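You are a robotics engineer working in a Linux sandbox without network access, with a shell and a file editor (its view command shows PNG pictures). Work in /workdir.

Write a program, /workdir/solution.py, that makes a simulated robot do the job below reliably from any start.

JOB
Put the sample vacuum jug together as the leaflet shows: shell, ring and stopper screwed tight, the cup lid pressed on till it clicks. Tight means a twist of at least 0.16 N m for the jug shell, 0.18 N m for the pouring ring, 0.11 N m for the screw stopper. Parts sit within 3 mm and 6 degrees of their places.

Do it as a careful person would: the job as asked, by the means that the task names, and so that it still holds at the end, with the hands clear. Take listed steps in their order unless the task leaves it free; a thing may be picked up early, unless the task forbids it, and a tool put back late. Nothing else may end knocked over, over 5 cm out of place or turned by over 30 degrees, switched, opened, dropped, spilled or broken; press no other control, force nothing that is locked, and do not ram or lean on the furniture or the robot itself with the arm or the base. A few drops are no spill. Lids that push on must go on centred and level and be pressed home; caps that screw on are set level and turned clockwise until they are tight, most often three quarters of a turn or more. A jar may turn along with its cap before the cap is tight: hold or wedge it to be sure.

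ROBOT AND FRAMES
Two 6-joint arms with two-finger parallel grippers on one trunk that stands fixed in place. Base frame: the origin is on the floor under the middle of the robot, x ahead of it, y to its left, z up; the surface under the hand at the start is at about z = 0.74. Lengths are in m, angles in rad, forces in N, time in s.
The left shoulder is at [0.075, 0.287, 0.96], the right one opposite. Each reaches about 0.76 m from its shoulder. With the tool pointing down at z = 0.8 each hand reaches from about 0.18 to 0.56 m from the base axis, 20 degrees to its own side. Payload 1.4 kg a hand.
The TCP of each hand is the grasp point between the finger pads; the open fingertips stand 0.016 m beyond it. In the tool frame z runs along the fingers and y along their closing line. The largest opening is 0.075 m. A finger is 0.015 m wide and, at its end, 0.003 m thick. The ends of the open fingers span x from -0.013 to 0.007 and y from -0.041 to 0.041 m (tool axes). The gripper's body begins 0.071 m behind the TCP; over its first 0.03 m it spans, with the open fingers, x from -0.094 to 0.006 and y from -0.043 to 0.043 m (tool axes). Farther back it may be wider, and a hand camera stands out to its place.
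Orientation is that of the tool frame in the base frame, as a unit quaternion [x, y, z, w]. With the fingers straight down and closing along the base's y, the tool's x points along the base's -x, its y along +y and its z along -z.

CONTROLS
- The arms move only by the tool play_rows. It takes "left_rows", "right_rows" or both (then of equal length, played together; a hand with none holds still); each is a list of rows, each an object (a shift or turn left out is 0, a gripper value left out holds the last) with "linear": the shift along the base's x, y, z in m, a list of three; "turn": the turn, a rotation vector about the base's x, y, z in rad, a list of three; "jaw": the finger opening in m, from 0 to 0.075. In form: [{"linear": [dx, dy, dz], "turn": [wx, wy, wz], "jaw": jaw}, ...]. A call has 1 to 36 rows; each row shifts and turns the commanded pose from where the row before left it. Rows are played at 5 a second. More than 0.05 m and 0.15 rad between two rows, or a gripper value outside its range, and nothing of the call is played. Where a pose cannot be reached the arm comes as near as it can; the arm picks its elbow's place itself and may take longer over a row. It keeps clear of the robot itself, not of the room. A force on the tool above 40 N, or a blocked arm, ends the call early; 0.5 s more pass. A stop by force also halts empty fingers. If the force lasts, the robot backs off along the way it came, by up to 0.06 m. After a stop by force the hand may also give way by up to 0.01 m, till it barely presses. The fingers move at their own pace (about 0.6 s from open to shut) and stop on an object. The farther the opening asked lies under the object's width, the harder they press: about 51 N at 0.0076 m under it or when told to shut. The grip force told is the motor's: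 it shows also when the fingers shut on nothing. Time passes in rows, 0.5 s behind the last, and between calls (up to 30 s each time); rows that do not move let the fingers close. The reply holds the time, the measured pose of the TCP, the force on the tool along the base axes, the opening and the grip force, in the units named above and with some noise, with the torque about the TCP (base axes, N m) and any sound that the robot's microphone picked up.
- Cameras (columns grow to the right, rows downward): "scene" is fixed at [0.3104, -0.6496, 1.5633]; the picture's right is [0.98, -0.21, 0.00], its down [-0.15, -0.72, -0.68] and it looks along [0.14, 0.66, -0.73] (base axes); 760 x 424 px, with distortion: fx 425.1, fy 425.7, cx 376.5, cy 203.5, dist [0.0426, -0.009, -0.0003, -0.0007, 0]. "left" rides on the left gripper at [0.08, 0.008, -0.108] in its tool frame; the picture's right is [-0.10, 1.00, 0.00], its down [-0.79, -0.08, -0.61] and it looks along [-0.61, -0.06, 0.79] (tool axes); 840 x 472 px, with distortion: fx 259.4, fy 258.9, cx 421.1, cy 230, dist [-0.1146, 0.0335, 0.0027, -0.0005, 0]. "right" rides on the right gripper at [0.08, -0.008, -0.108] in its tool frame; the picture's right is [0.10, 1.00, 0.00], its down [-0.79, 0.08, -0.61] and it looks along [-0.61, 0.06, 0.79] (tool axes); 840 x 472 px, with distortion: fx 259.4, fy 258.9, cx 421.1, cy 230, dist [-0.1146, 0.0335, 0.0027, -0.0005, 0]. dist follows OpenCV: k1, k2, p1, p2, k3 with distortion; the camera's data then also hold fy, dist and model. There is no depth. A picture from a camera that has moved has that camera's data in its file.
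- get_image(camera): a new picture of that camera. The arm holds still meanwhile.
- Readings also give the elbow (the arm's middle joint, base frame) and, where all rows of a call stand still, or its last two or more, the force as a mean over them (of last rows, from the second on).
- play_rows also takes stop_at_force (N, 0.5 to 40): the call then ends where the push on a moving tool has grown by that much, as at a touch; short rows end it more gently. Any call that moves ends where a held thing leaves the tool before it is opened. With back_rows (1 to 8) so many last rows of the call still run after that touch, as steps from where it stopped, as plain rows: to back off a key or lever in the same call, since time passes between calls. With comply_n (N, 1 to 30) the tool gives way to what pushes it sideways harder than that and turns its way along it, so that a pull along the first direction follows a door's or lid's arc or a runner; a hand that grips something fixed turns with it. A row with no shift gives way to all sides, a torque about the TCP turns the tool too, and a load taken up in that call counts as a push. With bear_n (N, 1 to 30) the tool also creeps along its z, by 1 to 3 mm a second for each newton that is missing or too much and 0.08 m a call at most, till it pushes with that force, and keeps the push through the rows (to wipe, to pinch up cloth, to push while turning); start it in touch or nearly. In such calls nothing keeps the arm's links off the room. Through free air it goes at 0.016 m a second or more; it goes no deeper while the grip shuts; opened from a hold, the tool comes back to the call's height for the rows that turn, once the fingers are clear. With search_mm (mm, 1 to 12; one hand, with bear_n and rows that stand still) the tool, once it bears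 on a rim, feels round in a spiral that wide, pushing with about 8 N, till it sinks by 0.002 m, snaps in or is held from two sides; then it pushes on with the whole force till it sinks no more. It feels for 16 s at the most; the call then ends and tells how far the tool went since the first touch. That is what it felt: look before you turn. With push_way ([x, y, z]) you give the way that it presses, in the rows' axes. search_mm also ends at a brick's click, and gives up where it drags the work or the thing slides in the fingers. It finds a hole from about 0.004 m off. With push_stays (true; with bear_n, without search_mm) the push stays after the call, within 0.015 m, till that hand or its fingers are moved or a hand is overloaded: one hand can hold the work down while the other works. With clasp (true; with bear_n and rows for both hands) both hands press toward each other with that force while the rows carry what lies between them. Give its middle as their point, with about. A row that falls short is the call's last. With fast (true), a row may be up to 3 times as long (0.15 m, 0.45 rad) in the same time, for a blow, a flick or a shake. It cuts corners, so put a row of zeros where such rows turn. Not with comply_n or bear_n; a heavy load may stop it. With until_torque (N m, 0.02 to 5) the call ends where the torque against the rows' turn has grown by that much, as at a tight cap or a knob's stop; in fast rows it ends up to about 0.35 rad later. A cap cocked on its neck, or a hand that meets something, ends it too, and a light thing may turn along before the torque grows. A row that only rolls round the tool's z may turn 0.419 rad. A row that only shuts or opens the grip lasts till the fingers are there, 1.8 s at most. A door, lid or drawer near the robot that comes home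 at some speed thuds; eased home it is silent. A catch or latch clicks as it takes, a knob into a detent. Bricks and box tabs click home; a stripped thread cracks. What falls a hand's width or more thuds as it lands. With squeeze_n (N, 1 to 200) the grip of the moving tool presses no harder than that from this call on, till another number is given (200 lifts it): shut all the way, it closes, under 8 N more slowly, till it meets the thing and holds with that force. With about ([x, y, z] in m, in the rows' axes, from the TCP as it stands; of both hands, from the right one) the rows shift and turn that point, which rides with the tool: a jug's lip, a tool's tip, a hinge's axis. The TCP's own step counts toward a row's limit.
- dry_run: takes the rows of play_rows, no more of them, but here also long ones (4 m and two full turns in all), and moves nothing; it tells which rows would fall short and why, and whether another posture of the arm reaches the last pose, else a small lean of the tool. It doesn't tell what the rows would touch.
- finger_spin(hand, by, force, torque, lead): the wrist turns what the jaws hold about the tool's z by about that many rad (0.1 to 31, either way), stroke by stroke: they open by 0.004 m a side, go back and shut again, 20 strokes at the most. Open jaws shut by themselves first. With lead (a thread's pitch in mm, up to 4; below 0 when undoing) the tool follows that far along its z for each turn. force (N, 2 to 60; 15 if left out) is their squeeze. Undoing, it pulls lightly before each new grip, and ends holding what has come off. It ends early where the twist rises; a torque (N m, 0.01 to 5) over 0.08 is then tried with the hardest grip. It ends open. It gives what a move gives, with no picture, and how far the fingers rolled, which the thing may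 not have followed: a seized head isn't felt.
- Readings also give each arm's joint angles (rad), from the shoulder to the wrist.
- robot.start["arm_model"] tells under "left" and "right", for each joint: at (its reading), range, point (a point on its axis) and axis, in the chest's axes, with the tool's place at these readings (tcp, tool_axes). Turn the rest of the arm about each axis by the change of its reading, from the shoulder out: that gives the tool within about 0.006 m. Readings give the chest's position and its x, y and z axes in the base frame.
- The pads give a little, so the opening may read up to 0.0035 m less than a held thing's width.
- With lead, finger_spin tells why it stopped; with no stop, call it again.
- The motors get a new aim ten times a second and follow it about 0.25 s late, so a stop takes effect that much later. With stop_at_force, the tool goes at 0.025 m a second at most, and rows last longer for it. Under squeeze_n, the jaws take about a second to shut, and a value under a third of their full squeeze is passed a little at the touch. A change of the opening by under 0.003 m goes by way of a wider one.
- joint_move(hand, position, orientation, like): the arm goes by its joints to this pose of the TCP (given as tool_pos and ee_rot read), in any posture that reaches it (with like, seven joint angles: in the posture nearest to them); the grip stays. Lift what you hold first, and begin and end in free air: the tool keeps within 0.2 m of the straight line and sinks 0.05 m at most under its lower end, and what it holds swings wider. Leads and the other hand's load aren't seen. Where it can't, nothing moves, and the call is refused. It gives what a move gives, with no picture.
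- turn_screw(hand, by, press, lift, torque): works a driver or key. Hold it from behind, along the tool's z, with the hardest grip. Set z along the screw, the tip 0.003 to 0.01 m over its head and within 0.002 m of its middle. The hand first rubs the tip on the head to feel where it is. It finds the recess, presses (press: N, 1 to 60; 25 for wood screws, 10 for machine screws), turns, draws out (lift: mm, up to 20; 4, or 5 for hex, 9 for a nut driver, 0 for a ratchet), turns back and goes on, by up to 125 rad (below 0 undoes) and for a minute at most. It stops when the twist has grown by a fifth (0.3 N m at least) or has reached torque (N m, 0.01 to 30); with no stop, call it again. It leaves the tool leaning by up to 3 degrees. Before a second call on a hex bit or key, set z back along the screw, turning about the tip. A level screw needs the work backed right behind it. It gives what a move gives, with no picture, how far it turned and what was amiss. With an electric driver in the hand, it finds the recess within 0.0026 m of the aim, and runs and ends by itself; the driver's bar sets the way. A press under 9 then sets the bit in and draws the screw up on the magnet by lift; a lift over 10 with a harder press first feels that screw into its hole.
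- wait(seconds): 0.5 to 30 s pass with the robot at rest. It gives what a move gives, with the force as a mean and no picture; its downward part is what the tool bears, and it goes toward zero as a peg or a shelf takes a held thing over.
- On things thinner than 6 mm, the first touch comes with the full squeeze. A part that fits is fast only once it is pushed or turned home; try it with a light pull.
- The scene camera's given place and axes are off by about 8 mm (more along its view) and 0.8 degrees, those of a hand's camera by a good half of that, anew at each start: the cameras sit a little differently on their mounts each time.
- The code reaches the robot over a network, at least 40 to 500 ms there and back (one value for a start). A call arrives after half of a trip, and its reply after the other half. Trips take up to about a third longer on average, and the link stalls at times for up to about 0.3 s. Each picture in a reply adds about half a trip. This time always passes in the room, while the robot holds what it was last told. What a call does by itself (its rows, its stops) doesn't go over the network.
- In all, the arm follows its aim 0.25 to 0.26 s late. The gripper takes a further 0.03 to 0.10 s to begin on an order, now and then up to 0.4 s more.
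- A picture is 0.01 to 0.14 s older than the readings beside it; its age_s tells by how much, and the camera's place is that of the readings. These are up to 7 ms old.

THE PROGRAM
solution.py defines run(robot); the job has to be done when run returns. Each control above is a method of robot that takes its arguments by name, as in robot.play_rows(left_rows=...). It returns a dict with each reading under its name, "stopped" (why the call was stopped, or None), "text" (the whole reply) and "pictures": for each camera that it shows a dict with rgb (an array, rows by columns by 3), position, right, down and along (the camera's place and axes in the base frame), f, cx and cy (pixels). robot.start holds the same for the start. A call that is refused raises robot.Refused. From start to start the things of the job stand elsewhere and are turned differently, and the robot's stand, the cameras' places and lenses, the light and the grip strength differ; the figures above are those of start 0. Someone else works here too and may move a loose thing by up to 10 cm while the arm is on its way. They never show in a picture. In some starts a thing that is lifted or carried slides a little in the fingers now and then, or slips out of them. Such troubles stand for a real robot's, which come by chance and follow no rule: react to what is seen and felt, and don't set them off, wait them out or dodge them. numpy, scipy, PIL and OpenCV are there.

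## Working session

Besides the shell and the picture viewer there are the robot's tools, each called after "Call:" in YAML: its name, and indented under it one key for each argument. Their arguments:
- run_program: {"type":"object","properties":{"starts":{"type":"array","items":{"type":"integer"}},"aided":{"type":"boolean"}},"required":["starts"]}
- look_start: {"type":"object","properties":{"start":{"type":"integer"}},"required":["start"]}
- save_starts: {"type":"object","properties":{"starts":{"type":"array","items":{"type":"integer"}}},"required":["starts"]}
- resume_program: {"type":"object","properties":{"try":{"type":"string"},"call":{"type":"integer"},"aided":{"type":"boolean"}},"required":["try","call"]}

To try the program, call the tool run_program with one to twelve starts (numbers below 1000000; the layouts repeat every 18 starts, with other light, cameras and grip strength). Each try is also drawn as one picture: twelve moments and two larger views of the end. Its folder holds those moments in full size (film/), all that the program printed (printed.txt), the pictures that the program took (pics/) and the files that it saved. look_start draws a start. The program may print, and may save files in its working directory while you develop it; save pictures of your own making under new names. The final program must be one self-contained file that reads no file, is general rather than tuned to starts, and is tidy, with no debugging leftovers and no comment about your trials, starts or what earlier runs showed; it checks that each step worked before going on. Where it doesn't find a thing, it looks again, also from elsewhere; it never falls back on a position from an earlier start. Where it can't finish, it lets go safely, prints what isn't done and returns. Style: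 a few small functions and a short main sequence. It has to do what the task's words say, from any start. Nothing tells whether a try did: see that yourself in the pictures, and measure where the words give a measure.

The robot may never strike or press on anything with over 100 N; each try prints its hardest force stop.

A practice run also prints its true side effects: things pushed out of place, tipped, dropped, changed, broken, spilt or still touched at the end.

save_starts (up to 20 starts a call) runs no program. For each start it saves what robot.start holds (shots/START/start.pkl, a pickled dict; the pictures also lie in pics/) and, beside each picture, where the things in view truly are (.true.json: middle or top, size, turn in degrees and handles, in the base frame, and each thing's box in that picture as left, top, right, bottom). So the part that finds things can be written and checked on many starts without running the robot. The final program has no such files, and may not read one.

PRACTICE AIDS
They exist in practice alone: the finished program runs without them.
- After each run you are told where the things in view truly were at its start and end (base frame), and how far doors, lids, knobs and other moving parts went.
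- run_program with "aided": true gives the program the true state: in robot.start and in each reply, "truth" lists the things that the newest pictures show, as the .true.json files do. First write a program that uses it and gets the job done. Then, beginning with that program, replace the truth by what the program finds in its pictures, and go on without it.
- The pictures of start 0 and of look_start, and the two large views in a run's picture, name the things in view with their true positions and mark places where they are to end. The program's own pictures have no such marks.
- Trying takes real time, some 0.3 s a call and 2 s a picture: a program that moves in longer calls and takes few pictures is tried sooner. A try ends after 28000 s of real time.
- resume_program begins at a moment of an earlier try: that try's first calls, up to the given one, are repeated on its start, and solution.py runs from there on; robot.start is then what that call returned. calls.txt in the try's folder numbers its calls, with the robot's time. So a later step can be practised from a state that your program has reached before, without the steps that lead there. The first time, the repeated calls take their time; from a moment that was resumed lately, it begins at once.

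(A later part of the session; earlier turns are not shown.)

```bash
cd /workdir && sed -n 95,215p runs/025_start90210/calls.txt | tr '\n' ';' | cut -c1-4000; echo; ls runs/025_start90210/pics | grep png | awk -F_ '$1>=90 && $1<260' | sort -n | tr '\n' ' '; cat mont.py; cat src/f_plan.py
```

```text
95 201.1 s get_image;96 204.3 s play_rows;97 204.4 s get_image;98 205.9 s play_rows;99 206.7 s play_rows;100 207.5 s play_rows;101 208.3 s play_rows;102 208.5 s get_image;103 209.7 s play_rows;104 210.5 s play_rows;105 211.3 s play_rows;106 212.2 s play_rows;107 213.0 s play_rows;108 213.9 s play_rows;109 214.7 s play_rows;110 215.5 s play_rows;111 216.3 s play_rows;112 217.1 s play_rows;113 217.8 s play_rows;114 218.6 s play_rows;115 219.6 s play_rows;116 220.4 s play_rows;117 221.2 s play_rows;118 230.1 s play_rows;119 230.2 s get_image;120 233.2 s play_rows;121 233.2 s get_image;122 236.6 s play_rows;123 236.7 s get_image;124 238.3 s play_rows;125 239.0 s play_rows;126 239.8 s play_rows;127 240.6 s play_rows;128 241.4 s play_rows;129 242.2 s play_rows;130 243.0 s play_rows;131 243.8 s play_rows;132 244.6 s play_rows;133 245.4 s play_rows;134 246.2 s play_rows;135 247.0 s play_rows;136 247.8 s play_rows;137 248.6 s play_rows;138 249.4 s play_rows;139 250.2 s play_rows;140 251.0 s play_rows;141 251.8 s play_rows;142 252.6 s play_rows;143 254.2 s play_rows;144 255.5 s play_rows;145 256.7 s play_rows;146 256.7 s get_image;147 261.4 s play_rows;148 292.3 s play_rows;149 292.4 s get_image;150 293.5 s play_rows;151 294.3 s play_rows;152 295.1 s play_rows;153 296.1 s play_rows;154 296.9 s play_rows;155 297.7 s play_rows;156 299.2 s play_rows;157 300.8 s play_rows;158 300.9 s get_image;159 305.1 s play_rows;160 306.7 s wait;161 307.6 s play_rows;162 309.2 s play_rows;163 310.0 s play_rows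;164 311.1 s play_rows;165 314.0 s play_rows;166 315.0 s play_rows;167 316.8 s play_rows;168 316.9 s get_image;169 318.9 s play_rows;170 319.0 s get_image;171 321.3 s play_rows;172 321.4 s get_image;173 324.4 s play_rows;174 324.5 s get_image;175 328.3 s play_rows;176 328.4 s get_image;177 331.4 s play_rows;178 331.5 s get_image;179 334.6 s play_rows;180 334.7 s get_image;181 338.1 s play_rows;182 339.9 s play_rows;183 340.0 s get_image;184 342.1 s play_rows;185 342.1 s get_image;186 344.4 s play_rows;187 344.5 s get_image;188 347.5 s play_rows;189 347.6 s get_image;190 351.4 s play_rows;191 351.5 s get_image;192 354.6 s play_rows;193 354.7 s get_image;194 357.7 s play_rows;195 357.8 s get_image;196 361.3 s play_rows;197 381.8 s play_rows;198 381.9 s get_image;199 383.9 s play_rows;200 384.0 s get_image;201 386.2 s play_rows;202 386.3 s get_image;203 389.4 s play_rows;204 389.4 s get_image;205 393.3 s play_rows;206 393.4 s get_image;207 396.4 s play_rows;208 396.5 s get_image;209 399.6 s play_rows;210 399.6 s get_image;211 403.5 s play_rows;212 405.7 s play_rows;213 405.8 s get_image;214 407.8 s play_rows;215 407.9 s get_image;

091_left.png 093_left.png 105_left.png 109_left.png 114_left.png 116_left.png 122_left.png 141_right.png 143_right.png 145_left.png 170_left.png 174_left.png 183_left.png 194_left.png 196_left.png 198_left.png 200_left.png 203_left.png 205_left.png 207_left.png 210_right.png 212_right.png 214_right.png 217_right.png 219_right.png 221_right.png 223_right.png 227_left.png 229_left.png 231_left.png 233_left.png 235_left.png 237_left.png 239_left.png 243_right.png 245_right.png 247_right.png 249_right.png 251_right.png 253_right.png 255_right.png 259_left.png import sys,cv2,numpy as np
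def mont(ims,cols=2,out='v/m.png',scale=1):
    h=max(i.shape[0] for i in ims); w=max(i.shape[1] for i in ims)
    ims=[cv2.copyMakeBorder(i,0,h-i.shape[0],0,w-i.shape[1],0) for i in ims]
    while len(ims)%cols: ims.append(np.zeros_like(ims[0]))
    m=np.vstack([np.hstack(ims[i:i+cols]) for i in range(0,len(ims),cols)])
    if scale!=1: m=cv2.resize(m,None,fx=scale,fy=scale,interpolation=cv2.INTER_CUBIC if scale>1 else cv2.INTER_AREA)
    cv2.imwrite('/workdir/'+out,m)
if __name__=='__main__':
    ims=[]
    for f in sys.argv[3:]:
        im=cv2.imread(f); cv2.putText(im,f.split('/')[-1][:-4],(5,20),0,0.7,(0,255,255),2); ims.append(im)
    mont(ims,int(sys.argv[1]),scale=float(sys.argv[2]))
# ---------------------------------------------------------------- planning

# Where a part can be held: the width there, its middle's distance from the axis, and the heights for the fingertips (mm).
GRIPS = {"base": [(4.5, 44.6, 12.5, 14)], "cushion": [(58, 0, 2.5, 5)], "liner": [(34.5, 0, 137, 148)], "seal": [(45, 0, 3, 5)],
         "shell": [(51.5, 0, 146, 156)], "handle": [(62, 0, 1, 6)], "ring": [(59, 0, 7, 13), (44, 0, 22.5, 23)],
         "stopper": [(37.5, 0, 32.5, 36)], "cup": [(54, 0, 15, 26)]}
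UPTURNED_GRIPS = {"cushion": [(58, 0, 2.5, 4)], "ring": [(59, 0, 11, 18)], "stopper": [(27, 0, 22, 32)], "cup": [(54, 0, 8, 18)]}
PAD = np.array([0, 0, 10 * MM])  # the middle of the fingertips in the tool frame
HOVER = 0.05
Grasp = collections.namedtuple("Grasp", "arm grip width")  # grip: the part's pose in the tool frame
Way = collections.namedtuple("Way", "cost grasp goal")


def raised(pose, height):
    return shift(z=height) @ pose


def backed(tool, distance):
    return tool @ shift(z=-distance)


def spun(pose, count=24):
    return np.array([pose @ turn(2, angle) for angle in np.linspace(0, 2 * np.pi, count, endpoint=False)])


def opening(width, room):
    return min(width + 2 * room, 0.075)


def grip_on(yaw, tilt, aside, height):
    """The grip on an upright part, with the fingers turned by yaw and leaning by tilt, their ends at height."""
    height = height + 5.5 * MM * abs(np.cos(tilt)) + 7 * MM * abs(np.sin(tilt))
    return inverse(turn(2, yaw) @ shift(0, aside, height) @ turn(1, np.pi - tilt) @ shift(*-PAD))


def round_grip(part, pose):
    """A random grip across the part's axis, the width between the fingers, and how poor a hold it is.

    A part that stands on its head is taken at a slant, so that it can be laid on its side.
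    """
    rows, end, tilt = GRIPS[part.name], np.eye(4), RANDOM.choice([RANDOM.uniform(-110, 110), RANDOM.uniform(0, 45)]) * DEG
    if upturned(part, pose):
        rows, end, tilt = UPTURNED_GRIPS[part.name], end_for_end(part), RANDOM.uniform(45, 70) * DEG
    row, shallow = RANDOM.integers(len(rows)), RANDOM.uniform()
    width, aside, low, high = np.array(rows[row]) * MM
    grip = grip_on(RANDOM.uniform(-np.pi, np.pi), tilt, aside * RANDOM.choice([-1, 1]), low + shallow * (high - low))
    return grip @ end, width, 8 * (np.hypot(1, (tilt - 15 * DEG) / (70 * DEG)) - 1) + shallow + 2 * row


def bow_grip(pose):
    """The same for the bow of the handle that lies at pose; the fingers mostly close level."""
    i, shallow, slant = RANDOM.integers(len(BOW) - 1), RANDOM.uniform(), RANDOM.uniform(-70, 70) * DEG
    roll = RANDOM.normal() * RANDOM.choice([0.08, 0.7])
    along = unit(BOW[i + 1] - BOW[i]) * RANDOM.choice([-1, 1])
    across = unit(np.cross(pose[2, :3], along))
    frame = shift(*(BOW[i] + RANDOM.uniform(0.3, 1) * (BOW[i + 1] - BOW[i])))
    frame[:3, :3] = np.c_[-along, across, np.cross(across, along)]
    tool = (frame @ turn(0, roll) @ shift(z=(11 - 7 * shallow) * MM) @ turn(1, slant)
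            @ shift(np.clip(slant / 0.3, -1, 1) * 6.5 * MM, 0, -15.3 * MM))
    return inverse(tool), 2 * BOW_RADIUS, 0.5 + 0.5 * i + shallow + abs(slant) + abs(roll)


def rolled(part, pose, grip):
    """The pose of a part on its side, rolled so that the fingers come from above; any other pose as it is."""
    if not lies(part, pose):
        return pose
    return pose @ turn(2, np.arctan2(-pose[2, 1], -pose[2, 0]) - np.arctan2(grip[2, 1], grip[2, 0]))


def strain(arm, tool, height=0.0):
    """How awkward a tool pose is for the arm; infinite if it, or the way to it from height above, is out of reach."""
    slack, q = arm.slack(tool), arm.joints(tool)
    if slack < 0.07 or height and min(arm.slack(raised(tool, height + 0.015)), arm.slack(backed(tool, HOVER))) < 0.03:
        return np.inf
    return 0.03 / slack ** 1.5 + 0.25 * q[5] ** 2 + (q[4] - np.pi / 2) ** 2


def arrivals(part, grasp, goals, height, limit):
    """The goals that the grasp reaches with less strain than limit, as (strain, index, pose); the easiest comes first."""
    poses = [rolled(part, goal, grasp.grip) for goal in goals]
    efforts = [strain(grasp.arm, pose @ inverse(grasp.grip), height) for pose in poses]
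    return sorted(option for option in zip(efforts, itertools.count(), poses) if option[0] < limit)


def crowding(leeway):
    return np.inf if leeway < 2 * MM else (max(0.016 - leeway, 0) / 0.005) ** 2


def room_between(some, others):
    return (cdist(some[:, :3], others[:, :3]) - some[:, 3:] - others[:, 3]).min()


class Bench:
    """The arms and what is known of the things around them."""

    def __init__(self, robot):
        self.robot, self.arms = robot, [Arm(robot, name) for name in SIDE]
        self.board, self.parts = None, {}
        self.jug, self.fastened = [], []

    @property
    def things(self):
        return [self.board, *self.parts.values()]

    def other(self, arm):
        return self.arms[arm is self.arms[0]]

    def over_jug(self, pose):
        return bool(self.jug) and np.linalg.norm((pose - self.jug[0].pose)[:2, 3]) < 0.04

    def room(self, arm, tool, part, width):
        """How far the fingers can open on each side of the part without coming close to anything else."""
        for room in (0.012, 0.008, 0.006):
            distances = self.distances(arm, arm.joints(tool), opening(width, room))
            if all(distance > 2 * MM for thing, distance in distances.items() if thing not in (part, "ground")):
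                return room
        return 0.004

    def move_jug(self, step):
        for part in self.jug:
            part.pose = shift(*step) @ part.pose

    def distances(self, arm, q, width, held=None, grip=None):
        """How far the arm at joint angles q, with what it holds, is from each thing, the ground and the robot."""
        gripper, forearm, rest = arm.body(q, width)
        if held:
            skin = carry(arm.tool_at(q) @ grip, held.skin)
            gripper = np.vstack([gripper, np.c_[skin, np.zeros(len(skin))]])
        moving, other = np.vstack([gripper, forearm]), self.other(arm)
        return {**{thing: (thing.distance(moving[:, :3]) - moving[:, 3]).min() for thing in self.things if thing is not held},
                "ground": (self.board.ground(moving[:, :3]) - moving[:, 3]).min(),
                "robot": min(room_between(gripper, rest) - 0.018, room_between(moving, np.vstack(other.body(other.q, other.width))) - 0.01)}

    def clearance(self, arm, q, width, held=None, grip=None):
        return min(self.distances(arm, q, width, held, grip).values())

    def leeway(self, grasp, part, pose, height=HOVER):
        """The room to spare when the open fingers come to the part at pose and lift it by height."""
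        arm, grip, width = grasp
        tool, lying, least = pose @ inverse(grip), part.pose, np.inf
        part.pose = pose
        close = ["ground", part, *(self.jug if self.over_jug(pose) else ())]
        approach = [(backed(tool, distance), None) for distance in (0, 0.012, 0.028, HOVER)]
        for way, held in approach + [(raised(tool, lift), part) for lift in np.arange(height, 0, -0.025)]:
            distances = self.distances(arm, arm.joints(way), opening(width, 0.006 if self.over_jug(pose) else 0.012))
            least = min(least, *(room for thing, room in distances.items() if thing not in close or room < 0 and thing is not held))
            if least < 0:
                break
        part.pose = lying
        return least

    def grasps(self, part, pose, count):
        """Of some random grasps, those that are in reach at pose, with their cost."""
        for _ in range(count):
            grip, width, cost = bow_grip(pose) if part.name == "handle" and RANDOM.uniform() < 0.7 else round_grip(part, pose)
            tool = pose @ inverse(grip)
            for arm in self.arms if tool[2, 2] < -0.2 else ():
                total = cost + strain(arm, tool, HOVER)
                if total < np.inf:
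                    yield total, Grasp(arm, grip, width)

    def plan(self, part, pose, goals, height=HOVER, counts=(2000, 6000, 30000), limit=np.inf, onward=lambda index: 0):
        """The cheapest way, if any costs less than limit, to take the part from pose to one of the goals.

        The goal is entered from height above, and onward tells the cost of going on from it. More and more
        grasps are tried until one is good.
        """
        best = Way(limit, None, None)
        for count in counts:
            tried = 0
            for start, grasp in sorted(self.grasps(part, pose, count), key=lambda option: option[0]):
                if start >= best.cost or tried > count ** 0.5:
                    break
                start += crowding(self.leeway(grasp, part, pose))
                ends = arrivals(part, grasp, goals, height, best.cost - start) if start < best.cost else []
                tried += bool(ends)
                for end, index, goal in ends:
                    cost = start + end
                    if cost < best.cost and (cost := cost + crowding(self.leeway(grasp, part, goal, height))) < best.cost:
                        best = min(best, Way(cost + onward(index), grasp, goal), key=lambda way: way.cost)
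            if len(counts) > 1: log("plan", part.name, count, tried, round(best.cost, 2)) #D
            if best.cost < 3:
                break
        return best

    def free_spots(self, part, spread, count):
        """Places on the table, well apart, where the part has spread all round and both arms reach it; the best comes first."""
        spots = np.array(list(itertools.product(np.arange(0.26, 0.56, 0.01), np.arange(-0.4, 0.6, 0.01), [0])))
        spots[:, 2] = self.board.floor(spots)
        pieces = [piece for thing in self.things if thing is not part for piece in thing.pieces()]
        others = np.vstack([*pieces, *self.board.margins(), [(0.16, y, 0) for y in spots[:100, 1]]])
        room = cdist(spots[:, :2], others[:, :2]).min(1) - spread
        reach = cdist(spots[:, :2], [(0.06, 0.3), (0.06, -0.3)])
        cost = np.where(room > 0.008, reach.max(1) + 4 * np.maximum(0.28 - reach.min(1), 0) + 3 * np.maximum(0.055 - room, 0), np.inf)
        best = []
        while len(best) < count and cost.min() < np.inf:
            best.append(spots[cost.argmin()])
            cost[np.linalg.norm(spots - best[-1], axis=1) < 0.1] = np.inf
        return best

    def viewpoints(self, arm, point, subjects):
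        """Joint angles at which the arm's camera sees the subjects around point from two different sides."""
        skin = np.vstack([carry(thing.pose, thing.skin) for thing in subjects])
        skin = RANDOM.choice(skin[np.linalg.norm(skin - point, axis=1) < 0.12], 80)
        other, options, chosen = self.other(arm), [], []
        obstacles = [Balls(np.vstack(other.body(other.q, other.width))), *(thing for thing in self.things if thing not in subjects)]
        for spread in np.linspace(0.5, 1.5, 4000):
            bearing, (down, farther, twist) = RANDOM.uniform(-0.4, 2.4) * -arm.side, RANDOM.normal(size=3) * spread
            sight = tool_pose(point, bearing, (65 - 8 * down) * DEG) @ shift(z=-0.2 - 0.06 * abs(farther))
            camera = sight @ turn(2, twist + np.pi / 2) @ turn(0, RANDOM.uniform(-0.55, -0.15)) @ turn(1, RANDOM.uniform(-0.7, 0.7))
            tool = camera @ inverse(arm.mount)
            options.append(((strain(arm, tool) + down ** 2 + farther ** 2) / 2, bearing, tool))
        while len(chosen) < 2:
            best = 12, None, None
            for cost, bearing, tool in sorted(options, key=lambda option: option[0]):
                if cost < best[0]:
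                    q = arm.joints(tool)
                    cost += 8 * (1 - arm.preview(q).shows(arm.preview(q).project(skin)).mean())
                    if cost < best[0] and self.clearance(arm, q, 0.075) > 0.025:
                        cost += 8 * np.any([thing.hides(skin, arm.preview(q).pose[:3, 3]) for thing in obstacles], 0).mean()
                        best = min(best, (cost, bearing, q), key=lambda option: option[0])
            log("  viewpoint", arm.name, round(best[0], 2), best[1] and round(best[1] / DEG), best[2]) #D
            if best[2] is None:
                break
            chosen.append(best[2])
            options = [(cost + 5 * np.cos(bearing - best[1]) ** 2, bearing, tool) for cost, bearing, tool in options]
        return chosen

    def route(self, arm, goal, width):
        """Joint angles that lead the arm through free air to goal, on a short way that keeps a held part low; or None."""
        def clearance(q):
            return self.clearance(arm, q, width, arm.held, arm.grip)

        def free(a, b):
            count = int(np.abs(b - a).max() / 0.04) + 2
            return all(outreach(q) > 0.05 and clearance(q) > min(0.02, *(room + 0.04 * np.abs(q - end).max() for end, room in ends))
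                       for q in RANDOM.permutation(np.linspace(a, b, count)[1:-1]))

        def detour(via):
            return np.linalg.norm([via - start, via - goal], axis=1).sum() + 8 * bool(arm.held) * arm.tool_at(via)[2, 3]

        def joined(ways, via):
            nearby = ways[:1] + sorted(ways[1:], key=lambda way: np.linalg.norm(way[-1] - via))[:3]
            return next(([*way, via] for way in nearby if free(way[-1], via)), [])

        def shortened(way):
            farthest = next(i for i in range(len(way) - 1, 0, -1) if i == 1 or free(way[0], way[i]))
            return [way[farthest]] + (shortened(way[farthest:]) if way[farthest + 1:] else [])

        start = arm.q
        ends, outward, inward = [(end, clearance(end) - 0.002) for end in (start, goal)], [[start]], [[goal]]
        if free(start, goal):
            return [goal]
        vias = [start + (goal - start) * RANDOM.uniform() + spread * RANDOM.normal((0, -0.4, -0.6, 0, 0, 0))
                for spread in np.linspace(0.1, 0.8, 2000)]
        for via in sorted([PARKED, *vias], key=detour):
            if arm.slack(arm.tool_at(via)) > 0.05 and np.allclose(arm.joints(arm.tool_at(via)), via, atol=0.01) and clearance(via) > 0.03:
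                out, back = joined(outward, via), joined(inward, via)
                if out and back:
                    return shortened(out + back[-2::-1])
                outward += [out] * bool(out)
                inward += [back] * bool(back)

    def travel(self, arm, goal, jaw=None):
        """Takes the arm through free air to the joint angles goal."""
        waypoints = self.route(arm, goal, max(arm.width, jaw or 0))
        if not waypoints:
            raise Trouble("there is no free way for the arm")
        log("route", len(waypoints), arm.held and arm.held.name, [round(arm.tool_at(q)[2, 3], 2) for q in waypoints]) #D
        arm.swing(waypoints, pace=0.6 if arm.held else 1.0, jaw=jaw)
```

```bash
cd /workdir && cat src/g_work.py | head -c 29000
```

```text
# ---------------------------------------------------------------- picking and placing

# For each part, in the leaflet's order: what it goes on and its foot's height over that one's foot; then how far above
# that seat it passes the rim that guides it, and how far at most it rests before it is screwed or pressed (mm).
SEATS = {"cushion": ("base", 3.3, 5, 2.5), "liner": ("base", 11.7, 5, 3), "seal": ("liner", 124.6, 35, 5),
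         "shell": ("base", 9.5, 12.5, 9.4), "handle": ("shell", 139.5, 28.5, 5), "ring": ("shell", 152, 16, 11.5),
         "stopper": ("ring", 0, 30, 11), "cup": ("ring", 20, 10, 6)}
PROBES = [(0, 0)] * 2 + [(r * MM * np.cos(2.4 * i), r * MM * np.sin(2.4 * i)) for i, r in enumerate(np.linspace(0.8, 2.6, 14))]
HANDLE_RESTS = [turn(1, 19 * DEG) @ turn(0, side * 91 * DEG) for side in (1, -1)] + [turn(1, -43.7 * DEG)]
SEEN = 0.25  # the least match at which a thing counts as seen where it is expected
Fit = collections.namedtuple("Fit", "match hits pose")  # the share and the number of outline points that lie on edges


def slip(arm, looseness):
    """The doubt in the pose of the part that the arm holds."""
    return doubt(np.array([1.5, 1, 1.5]) * looseness, np.array([1.5, 2, 1.5]) * looseness, arm.tool @ shift(*PAD), arm.held.pose[:3, 3])


def measure(bench, arm, loosenesses=(0.3, 1, 3)):
    """Measures in a picture, which it returns, how the part lies in the fingers.

    The farther the part would have slid, the better the picture has to bear that out.
    """
    def fit(pose, looseness):
        part.pose = pose
        reaches = max(6, 8 * looseness), 4, 2.5
        match = adjust([view], {part: slip(arm, looseness)}, reaches, bench.things, tries=200 + int(150 * looseness))[part]
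        return Fit(match, match * len(view.outline(part, part.pose, bench.things)[0]), part.pose)

    if arm.width < 0.5 * MM:
        raise Trouble(f"the {arm.held.name} is no longer in the fingers")
    part, view, start, pad = arm.held, arm.look(), arm.held.pose, arm.tool @ shift(*PAD)
    view.doubt, best = WOBBLE / 10, Fit(0.03, 0, start)
    fits = [fit(start, looseness) for looseness in loosenesses]
    if part.name == "handle" and fits[-1].match < 0.66:  # it can swing far on its thin bow
        steps = [RANDOM.normal(size=6) * np.repeat([2 * MM, spread], 3) for spread in np.linspace(7, 27, 130) * DEG]
        swung = [fit(pad @ nudged(np.eye(4), step) @ inverse(pad) @ start, 3) for step in steps]
        found = max(swung, key=lambda found: found.hits * (1 - 0.2 / (found.match + 0.01)))
        fits.append(Fit(found.match - 0.05, found.hits / 1.1, found.pose))
    log("  loose", [(round(float(m), 2), round(h)) for m, h, _ in fits]) #D
    for found in fits:
        if found.match > best.match + 0.07 + 0.05 * (found.match < 0.4) and found.hits > 1.1 * best.hits:
            best = found
    part.pose = best.pose
    match = best.match #D
    log(" measure", part.name, round(match, 2), gap(start, part.pose) / np.repeat([MM, DEG], 3), "off truth", off_truth(part)) #D
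    keep("measure_" + part.name, [view], bench) #D
    arm.grip = inverse(arm.tool) @ part.pose
    return view


def shut_on(arm, part, width):
    arm.play([], jaw=0, rest=1)
    log(" closed", arm.width, arm.force) #D
    if not max(width - 4.5 * MM, 0.5 * MM) < arm.width < width + 3 * MM:
        raise Trouble(f"the fingers have not shut on the {part.name}")


def pick(bench, part, grasp):
    """Takes the part in the fingers and lifts it."""
    arm, grip, width = grasp
    tool = part.pose @ inverse(grip)
    bench.travel(arm, arm.joints(backed(tool, HOVER)), jaw=opening(width, bench.room(arm, tool, part, width)))
    view, expected = arm.look(), part.pose
    match = refit(part, [view], bench.things)
    moved = np.linalg.norm(carry(part.pose, part.middle) - carry(expected, part.middle))
    keep("hover_" + part.name, [view], bench) #D
    log("pick", part.name, arm.name, "width", width, "tilt", round(180 - lean(part.pose @ inverse(grip)) / DEG), "match", round(match, 2), "moved", gap(expected, part.pose) / np.repeat([MM, DEG], 3), "off truth", off_truth(part)) #D
    if match < SEEN + (0.05 if moved > 4 * MM else -0.05) or bench.leeway(grasp, part, part.pose) < -5 * MM:
        part.pose = expected
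        raise Trouble(f"the {part.name} is not where it was")
    tool = part.pose @ inverse(grip)
    arm.servo(backed(tool, 0.025), PAD, 1.5 * MM)
    miss = arm.servo(tool, PAD, 0.9 * MM, 6 * MM)
    log(" at grasp", miss / np.repeat([MM, DEG], 3), arm.force, arm.trim / np.repeat([MM, DEG], 3)) #D
    if np.linalg.norm(miss[:3]) > 6 * MM:
        raise Trouble(f"the fingers do not get to the {part.name}")
    shut_on(arm, part, width)
    arm.held, arm.grip, part.picked_at = part, inverse(arm.tool) @ part.pose, part.pose
    arm.glide(raised(tool, HOVER), step=0.012)
    measure(bench, arm, (1, 3))


def release(bench, arm):
    """Opens the fingers, at first only a little so that nothing rolls off, and draws the hand back or, for want of room, up."""
    def room(tool):
        return min(bench.clearance(arm, arm.joints(tool), arm.width), arm.slack(tool) / 4, 6 * MM)

    part, width = arm.held, arm.width
    with contextlib.suppress(Trouble):
        arm.glide(arm.tool, press=1.5)
    arm.held = None
    arm.play([], jaw=opening(width, 0.0025), rest=4)
    arm.play([], jaw=opening(width, bench.room(arm, arm.tool, part, width)), rest=1)
    ways = [raised(backed(arm.tool, back * HOVER), up * HOVER) for back, up in ((1, 0), (0.7, 0.5), (0.35, 0.85), (0, 1))]
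    log("  ways back", np.round([room(way) / MM for way in ways], 1)) #D
    arm.glide(max(ways, key=room))


def sink(arm, goal, rim=-1.0):
    """Lowers the held part towards goal until it rests on something; returns how far above goal it is.

    It is kept centred on the way, most carefully at the height of the rim that it has to pass. Both the lag
    behind the command and the force count as resistance, since friction in the joints can feign either.
    """
    tool, point = goal @ inverse(arm.grip), arm.grip[:3, 3]
    miss, weights = arm.miss(tool, point), [arm.force[2]]
    height, pauses, resistance = -miss[2], 10, 0
    while resistance < 1 and height > -0.02:
        above_rim = -miss[2] - rim
        at_rim = -1.5 * MM < above_rim < 5 * MM and resistance < 0.55
        if at_rim and np.hypot(*miss[:2]) > 0.4 * MM + 0.2 * max(above_rim, 0) and pauses:
            pauses -= 1
        else:
            height -= 1.5 * MM if at_rim else np.clip(max(above_rim, min(-above_rim, -miss[2])) / 4, 2 * MM, 5 * MM)
        arm.glide(raised(tool, height))
        miss = arm.miss(tool, point)
        resistance = (-miss[2] - height) / 0.011 + np.clip(arm.force[2] - np.mean(weights), 0, 3.5) / 5.5
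        log("  sink", round(height / MM, 1), round(resistance, 2), miss / np.repeat([MM, DEG], 3), arm.force, arm.moment) #D
        if resistance < 0.55:
            arm.trim[:2] += 0.6 * miss[:2]
        if resistance < 0.25:
            weights.append(arm.force[2])
    return -miss[2]


def set_down(bench, arm, goal):
    """Puts the held part down on the table at goal and notes how it has come to lie."""
    part = arm.held
    bench.travel(arm, arm.joints(raised(goal @ inverse(arm.grip), HOVER)))
    measure(bench, arm)
    arm.servo(raised(goal @ inverse(arm.grip), 0.01), arm.grip[:3, 3], 1.5 * MM)
    sink(arm, goal)
    release(bench, arm)
    view = arm.look()
    match = refit(part, [view], bench.things, tilt=3)
    keep("down_" + part.name, [view], bench) #D
    log("set down", part.name, round(match, 2), off_truth(part)) #D
    if match < SEEN + 0.1:
        raise Trouble(f"the {part.name} has not stayed where it was put")
    come_to_rest(part, bench.board)
    bench.travel(arm, PARKED)


def resting_poses(bench, part, pose):
    """Poses in which the part can be put down within easy reach; unless it is upright at pose, also on its side."""
    rests = HANDLE_RESTS if part.name == "handle" else [np.eye(4), turn(1, np.pi / 2)][:1 + (lean(pose) > 45 * DEG)]
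    poses = []
    for attitude in rests:
        centred = shift(*-carry(attitude, part.middle)) @ attitude
        skin = carry(centred, part.skin)
        for spot in bench.free_spots(part, np.hypot(skin[:, 0], skin[:, 1]).max(), 10):
            poses += [turned @ centred for turned in spun(shift(*spot + (4 * MM - skin[:, 2].min()) * UP), 12)]
    return np.array(poses)


def effort(bench, arm, pose, height=HOVER):
    """How hard it is to bring the held part, as it now lies in the fingers, down to pose from height above."""
    cost = strain(arm, pose @ inverse(arm.grip), height)
    return cost if cost == np.inf else cost + crowding(bench.leeway(Grasp(arm, arm.grip, arm.width), arm.held, pose, height))


def put_back(bench, arm):
    """Lifts the held part clear and puts it on the table, if possible where it was picked up."""
    def cost(pose):
        return effort(bench, arm, pose) + 5 * (pose is not part.picked_at) + 10 * lies(part, pose)

    part = arm.held
    for _ in range(10):
        distances = bench.distances(arm, arm.q, arm.width, part, arm.grip)
        if distances.pop("robot") < 0.012 or min(distances.values()) > 0.012 or arm.slack(raised(arm.tool, 0.02)) < 0:
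            break
        arm.glide(raised(arm.tool, 0.02), step=0.01)
    poses = [rolled(part, pose, arm.grip) for pose in resting_poses(bench, part, part.picked_at)]
    if carry(part.picked_at, part.skin)[:, 2].min() < BOARD_Z + 5 * MM and not bench.over_jug(part.picked_at):
        poses.append(part.picked_at)
    set_down(bench, arm, min(poses, key=cost))


def take(bench, part, way, goals, height=HOVER):
    """Picks the part up; returns the arm and the way's goal or, if that has got out of reach, the easiest of the goals."""
    arm = way.grasp.arm
    pick(bench, part, way.grasp)
    if effort(bench, arm, way.goal, height) < np.inf:
        return arm, way.goal
    log("other goal", part.name) #D
    return arm, min([way.goal, *(rolled(part, goal, arm.grip) for goal in goals)], key=lambda goal: effort(bench, arm, goal, height))


def fetch(bench, part, goals, height=HOVER):
    """Picks the part up so that it can go to one of the goals, first putting it elsewhere if that helps; returns the arm and the goal."""
    for _ in range(4):
        way = bench.plan(part, part.pose, goals, height)
        if way.cost > 3.5:
            stops = resting_poses(bench, part, part.pose)
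            onward = functools.cache(lambda index: 1 + bench.plan(part, stops[index], goals, height, (400,), 6).cost)
            relay = bench.plan(part, part.pose, stops, limit=way.cost, onward=onward)
            if relay.grasp:
                set_down(bench, *take(bench, part, relay, stops))
                continue
        if not way.grasp:
            break
        return take(bench, part, way, goals, height)
    raise Trouble(f"the {part.name} is out of reach")


# ---------------------------------------------------------------- setting a part on the jug

@contextlib.contextmanager
def undone_on_trouble(record):
    """Strikes the last entry off the record if what is done within fails."""
    try:
        yield
    except Trouble:
        record.pop()
        raise


def set_poses(things, poses):
    for thing, pose in zip(things, poses):
        thing.pose = pose


def seat_of(bench, part):
    """The upright pose in which the part sits on the jug, turned as it is now."""
    target, height, lead, _ = SEATS[part.name]
    pose = aligned(part.pose, UP)
    pose[:3, 3] = carry(bench.parts[target].pose, np.array([0, 0, height + lead]) * MM) - lead * MM * UP
    return pose


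def headroom(bench, part):
    """How far above its seat the part clears the jug."""
    top = max(thing.pose[2, 3] + thing.height for thing in bench.jug)
    return top - seat_of(bench, part)[2, 3] + 0.015


def seated(bench, part):
    """Whether the part, as last seen, is centred, level and down on its seat."""
    x, y, z = (part.pose - seat_of(bench, part))[:3, 3]
    rest = 3 * MM if part in bench.fastened else SEATS[part.name][3] * MM
    return np.hypot(x, y) < 4 * MM and -5 * MM < z < rest + 1.5 * MM and lean(part.pose) < 6 * DEG


def side_views(bench, arm, part):
    """Pictures, taken from two sides by the arm, of where the part meets the jug."""
    other, views = bench.other(arm), []
    for q in bench.viewpoints(arm, part.pose[:3, 3], [*bench.jug, part]):
        if not (waypoints := bench.route(arm, q, 0.075)):
            continue
        arm.swing(waypoints, jaw=0.075)
        views.append(arm.look())
        views[-1].doubt, views[-1].blockers = 5 * WOBBLE, [Balls(np.vstack(other.body(other.q, other.width)))]
        adjust(views[-1:], {part: doubt(0, 0), bench.jug[0]: doubt(0, 0)}, (12, 4), bench.things, tries=300)
    bench.travel(arm, PARKED)
    return views


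def fit_jug(bench, members, point, views, reach, part, spread):
    """Corrects the jug's place by how some of its members show around point in the views, and the part's pose within spread.

    Returns how well the members and the part match.
    """
    step = (bench.board.floor(bench.jug[0].pose[:3, 3]) - bench.jug[0].pose[2, 3]) * UP
    group, riders = Group(shift(*point), members), [part] * (part in bench.jug)
    for thing in [group, *riders]:
        thing.pose = shift(*step) @ thing.pose
    others = [thing for thing in bench.things if thing not in members]
    doubts = {group: doubt((reach / 3, reach / 3, 0.2 if riders else 1.8), (0.3, 0.3, 0)), part: spread}
    match = adjust(views, doubts, (reach, 4, 2.5), others, tries=300, riders=riders)
    step, pose = group.pose[:3, 3] - point, part.pose
    log(" jug", [part.name for part in members][-1], len(views), np.round(list(match.values()), 2), step / MM) #D
    if max(match[thing] for thing in [group, *riders]) > SEEN:
        bench.move_jug(step)
    part.pose = pose
    return match[group], match[part]


def align(bench, arm, members, reach, watched):
    """Measures the held part against members of the jug; if watched, or if they don't show, the other hand looks too."""
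    part = arm.held
    views = side_views(bench, bench.other(arm), part) if watched else []
    views.append(measure(bench, arm))
    keep("align_" + part.name, views, bench) #D
    seen = fit_jug(bench, members, seat_of(bench, part)[:3, 3], views, reach, part, slip(arm, 0.5))[0] > SEEN
    log(" aligned", part.name, "est", gap(seat_of(bench, part), part.pose)[:3] / MM, "true", true_gap(part), "off truth", off_truth(part)) #D
    arm.grip = inverse(arm.tool) @ part.pose
    return seen or not watched and align(bench, arm, members, reach, True)


def offer(bench, arm, goal):
    """Brings the held part over the jug and lowers it, centred, until it rests on its seat."""
    def hover(height, tolerance):
        arm.servo(raised(seat_of(bench, part), height) @ inverse(arm.grip), arm.grip[:3, 3], tolerance)

    part = arm.held
    target, (lead, rest) = bench.parts[SEATS[part.name][0]], np.array(SEATS[part.name][2:]) * MM
    tall = part.height > 0.1
    for hand in bench.arms:
        hand.heard = ""
    bench.travel(arm, arm.joints(raised(goal @ inverse(arm.grip), headroom(bench, part) + 0.015)))
    if not align(bench, arm, bench.jug, 14, tall):
        raise Trouble("the jug is not where it was")
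    if headroom(bench, part) > lead + 0.02:
        hover(headroom(bench, part) - 0.008, 1 * MM)
    for attempt, offset in enumerate(PROBES):
        if attempt:
            arm.glide(raised(seat_of(bench, part), lead + 0.03) @ inverse(arm.grip))
        hover(lead + 0.012, 1.2 * MM)
        if attempt in (5, 10):
            align(bench, arm, bench.jug, 14, False)
        if attempt in (0, 1, 5, 10):
            align(bench, arm, [target], 5, tall or attempt > 0)
        left = sink(arm, shift(*offset) @ seat_of(bench, part), lead)
        log(" rests", part.name, attempt, left / MM) #D
        if left < rest or part.name == "cup" and clicked(bench):
            return
    raise Trouble(f"the {part.name} does not go on")


def sits(bench, part, views):
    """Whether the views show the part on its seat; if so, the places of both the part and the jug are brought up to date."""
    def height():
        return max(0, (part.pose - seat_of(bench, part))[2, 3])

    keep("inspect_" + part.name, views, bench) #D
    poses, fits, last = [thing.pose for thing in bench.jug], [], height()
    for start in (last, 0)[:1 + (last > 2 * MM)]:
        set_poses(bench.jug, poses)
        part.pose = raised(seat_of(bench, part), start)
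        matches = fit_jug(bench, bench.jug[:-1], carry(part.pose, part.middle * UP), views, 10, part, doubt((0.8, 0.8, 2.5), (1.2, 1.2, 0)))
        fits.append((matches, [thing.pose for thing in bench.jug]))
    (rest, match), fitted = max(fits, key=lambda fit: sum(fit[0]))
    set_poses(bench.jug, fitted)
    log("inspect", part.name, views and views[0].arm.name, round(match, 2), gap(seat_of(bench, part), part.pose)[:3] / MM, off_truth(part)) #D
    if (max(rest, match) if part.name in TIGHT else match) > SEEN and seated(bench, part):
        part.pose = raised(seat_of(bench, part), height())
        return True
    set_poses(bench.jug, poses)
    return False


def inspect(bench, arm, part):
    """Looks whether the part sits on the jug, in doubt also with the other hand; returns the pictures."""
    if sits(bench, part, views := [arm.look()]) or sits(bench, part, views := side_views(bench, bench.other(arm), part)):
        return views
    raise Trouble(f"the {part.name} does not sit on the jug")


def find_bow(bench, views):
    """Notes which way the handle points, since the jug may have turned."""
    handle = bench.parts.get("handle")
    if handle in bench.jug:
        best_fit(handle, spun(seat_of(bench, handle), 36), views, bench.things, tilt=1)
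        log("bow", off_truth(handle)) #D
        handle.pose = seat_of(bench, handle)


def mount(bench, part):
    """Sets the part on the jug; the base, which is the first, goes where both hands reach it well."""
    if not bench.jug:
        set_down(bench, *fetch(bench, part, [pose for spot in bench.free_spots(part, part.radius, 1) for pose in spun(shift(*spot))]))
        if lean(part.pose) > 1e-3:
            raise Trouble(f"the {part.name} does not stand flat")
        bench.jug.append(part)
        return
    arm, goal = fetch(bench, part, spun(seat_of(bench, part)), headroom(bench, part))
    offer(bench, arm, goal)
    if part.name == "cup":
        bear_down(bench, arm, arm.tool, 21)
    release(bench, arm)
    bench.jug.append(part)
    with undone_on_trouble(bench.jug):
        inspect(bench, arm, part)
    bench.travel(arm, PARKED)


# ---------------------------------------------------------------- screwing and pressing

TIGHT = {"shell": 0.16, "ring": 0.18, "stopper": 0.11}  # N m
PRESSES = [10, 16, 22, 28]  # N


def overhead(part, yaw, height=0.0):
    """The tool pose that holds the part on the jug from straight above."""
    return shift(*part.pose[:3, 3]) @ inverse(grip_on(yaw, 0, 0, (GRIPS[part.name][0][2] + 2) * MM + height))


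def clear_beside_jug(bench, arm, tool):
    """Whether the arm, at that tool pose, keeps clear of all but the jug."""
    distances = bench.distances(arm, arm.joints(tool), 0.075)
    return all(distance > 0.012 for thing, distance in distances.items() if thing not in bench.jug)


def widest_stroke(bench, part):
    """The arm that best turns the part from above, and the yaws of its stroke."""
    def free(arm, tool):
        return arm.slack(tool) > 0.06 and clear_beside_jug(bench, arm, tool)

    strokes = [(arm, list(yaws)) for arm in bench.arms for good, yaws in
               itertools.groupby(np.arange(240, -240, -4) * DEG, lambda yaw: free(arm, overhead(part, yaw))) if good]
    arm, yaws = max(strokes, key=lambda option: len(option[1]), default=(None, []))
    if len(yaws) < 16:
        raise Trouble(f"there is no room to turn the {part.name}")
    return arm, yaws


def circle(arm, part, start, end):
    """Turns the open hand around the part."""
    arm.play([arm.aim(overhead(part, yaw)) for yaw in np.linspace(start, end, 2 + int(abs(end - start) / 0.13))], rest=1)


def stroke(arm, part, yaws, idle, presses):
    """Turns the part through the yaws; returns the last yaw reached and whether the part is tight.

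    The jug is held by pressing it on the table. Whenever it begins to turn along, the next of the presses is taken.
    """
    twists, yaws = [], list(yaws)
    while len(yaws) > 3:
        del yaws[:3 if presses == PRESSES else 1]
        arm.glide(overhead(part, yaws[0]), 0.008, presses[0])
        twists.append(arm.moment[2] - idle)
        log("  turn", round(yaws[0] / DEG), presses[0], round(twists[-1], 3), arm.miss(overhead(part, yaws[0]), PAD) / np.repeat([MM, DEG], 3), arm.force) #D
        if arm.miss(overhead(part, yaws[0]), PAD)[2] > (4 + presses[0] / 5) * MM:
            break
        twist = np.mean(twists[-3:])
        if len(twists) > 2 and twist > 0.07:
            if twist > TIGHT[part.name] + (0.08 if presses[1:] else 0.03):
                log("TIGHT", part.name, round(twist, 3), presses[0], round(idle, 3)) #D
                return yaws[0], True
            if presses[1:]:
                del presses[0], twists[:]
    return yaws[0], False


def screw(bench, part):
    """Turns the part clockwise, stroke by stroke, until it is tight; returns the arm."""
    arm, yaws = widest_stroke(bench, part)
    width, presses, idle = GRIPS[part.name][0][0] * MM, list(PRESSES), []
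    yaw = entry = max(yaws[3:-3], key=lambda yaw: arm.slack(overhead(part, yaw, 0.03)))
    bench.travel(arm, arm.joints(overhead(part, entry, 0.03)), jaw=opening(width, 0.008))
    log("screw", part.name, arm.name, np.array([yaws[0], entry, yaws[-1]]) / DEG) #D
    inspect(bench, arm, part)
    arm.servo(overhead(part, entry), PAD, 1.5 * MM)
    for _ in range(0, 450, len(yaws)):
        circle(arm, part, yaw, yaws[0])
        inspect(bench, arm, part)
        arm.servo(overhead(part, yaws[0]), PAD, 0.9 * MM)
        for yaw in yaws[1:4]:
            arm.glide(overhead(part, yaw))
            idle.append(arm.moment[2])
        shut_on(arm, part, width)
        yaw, tight = stroke(arm, part, yaws[3:], np.mean(idle), presses)
        arm.glide(arm.tool, 0.008)
        bench.move_jug(-arm.miss(overhead(part, yaw), PAD)[:2])
        arm.play([], jaw=opening(width, 0.007), rest=1)
        if tight:
            circle(arm, part, yaw, entry)
            arm.glide(overhead(part, entry, 0.03))
            return arm
    raise Trouble(f"the {part.name} does not come tight")


def clicked(bench):
    return any(sound in arm.heard for sound in ("snap", "click") for arm in bench.arms)


def bear_down(bench, arm, tool, most):
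    """Presses down at the tool pose, harder and harder up to most newtons, until the cup has clicked and is well home."""
    for press in range(6, most + 1, 3):
        arm.glide(tool, 0.008, press)
        log("  press", press, arm.miss(tool, PAD) / np.repeat([MM, DEG], 3), arm.force) #D
        if press >= 15 and clicked(bench):
            break


def press_home(bench, part):
    """Presses on the part with both fingertips, to either side of its middle; returns the arm."""
    def touching(yaw, height=0.0):
        return shift(*part.pose[:3, 3]) @ inverse(grip_on(yaw, 15 * DEG, 0, part.height + height)) @ shift(-5 * MM)

    options = [(strain(arm, touching(yaw, 0.02)), arm, yaw) for arm in bench.arms for yaw in np.arange(-180, 180, 10) * DEG]
    cost, arm, yaw = min(options, key=lambda option: option[0] if clear_beside_jug(bench, option[1], touching(option[2])) else np.inf)
    if cost == np.inf:
        raise Trouble(f"there is no room to press the {part.name}")
    bench.travel(arm, arm.joints(touching(yaw, 0.02)), jaw=part.radius)
    inspect(bench, arm, part)
    arm.servo(touching(yaw, 8 * MM), PAD, 1 * MM)
    bear_down(bench, arm, touching(yaw), 30)
    arm.glide(touching(yaw, 0.02), 0.008)
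    if not clicked(bench):
        raise Trouble(f"the {part.name} does not click")
    return arm


def fasten(bench, part):
    """Screws or presses the part on, and looks whether it has gone all the way down."""
    arm = (screw if part.name in TIGHT else press_home)(bench, part)
    bench.fastened.append(part)
    with undone_on_trouble(bench.fastened):
        find_bow(bench, inspect(bench, arm, part))
    part.pose = seat_of(bench, part)
    bench.travel(arm, PARKED)
```

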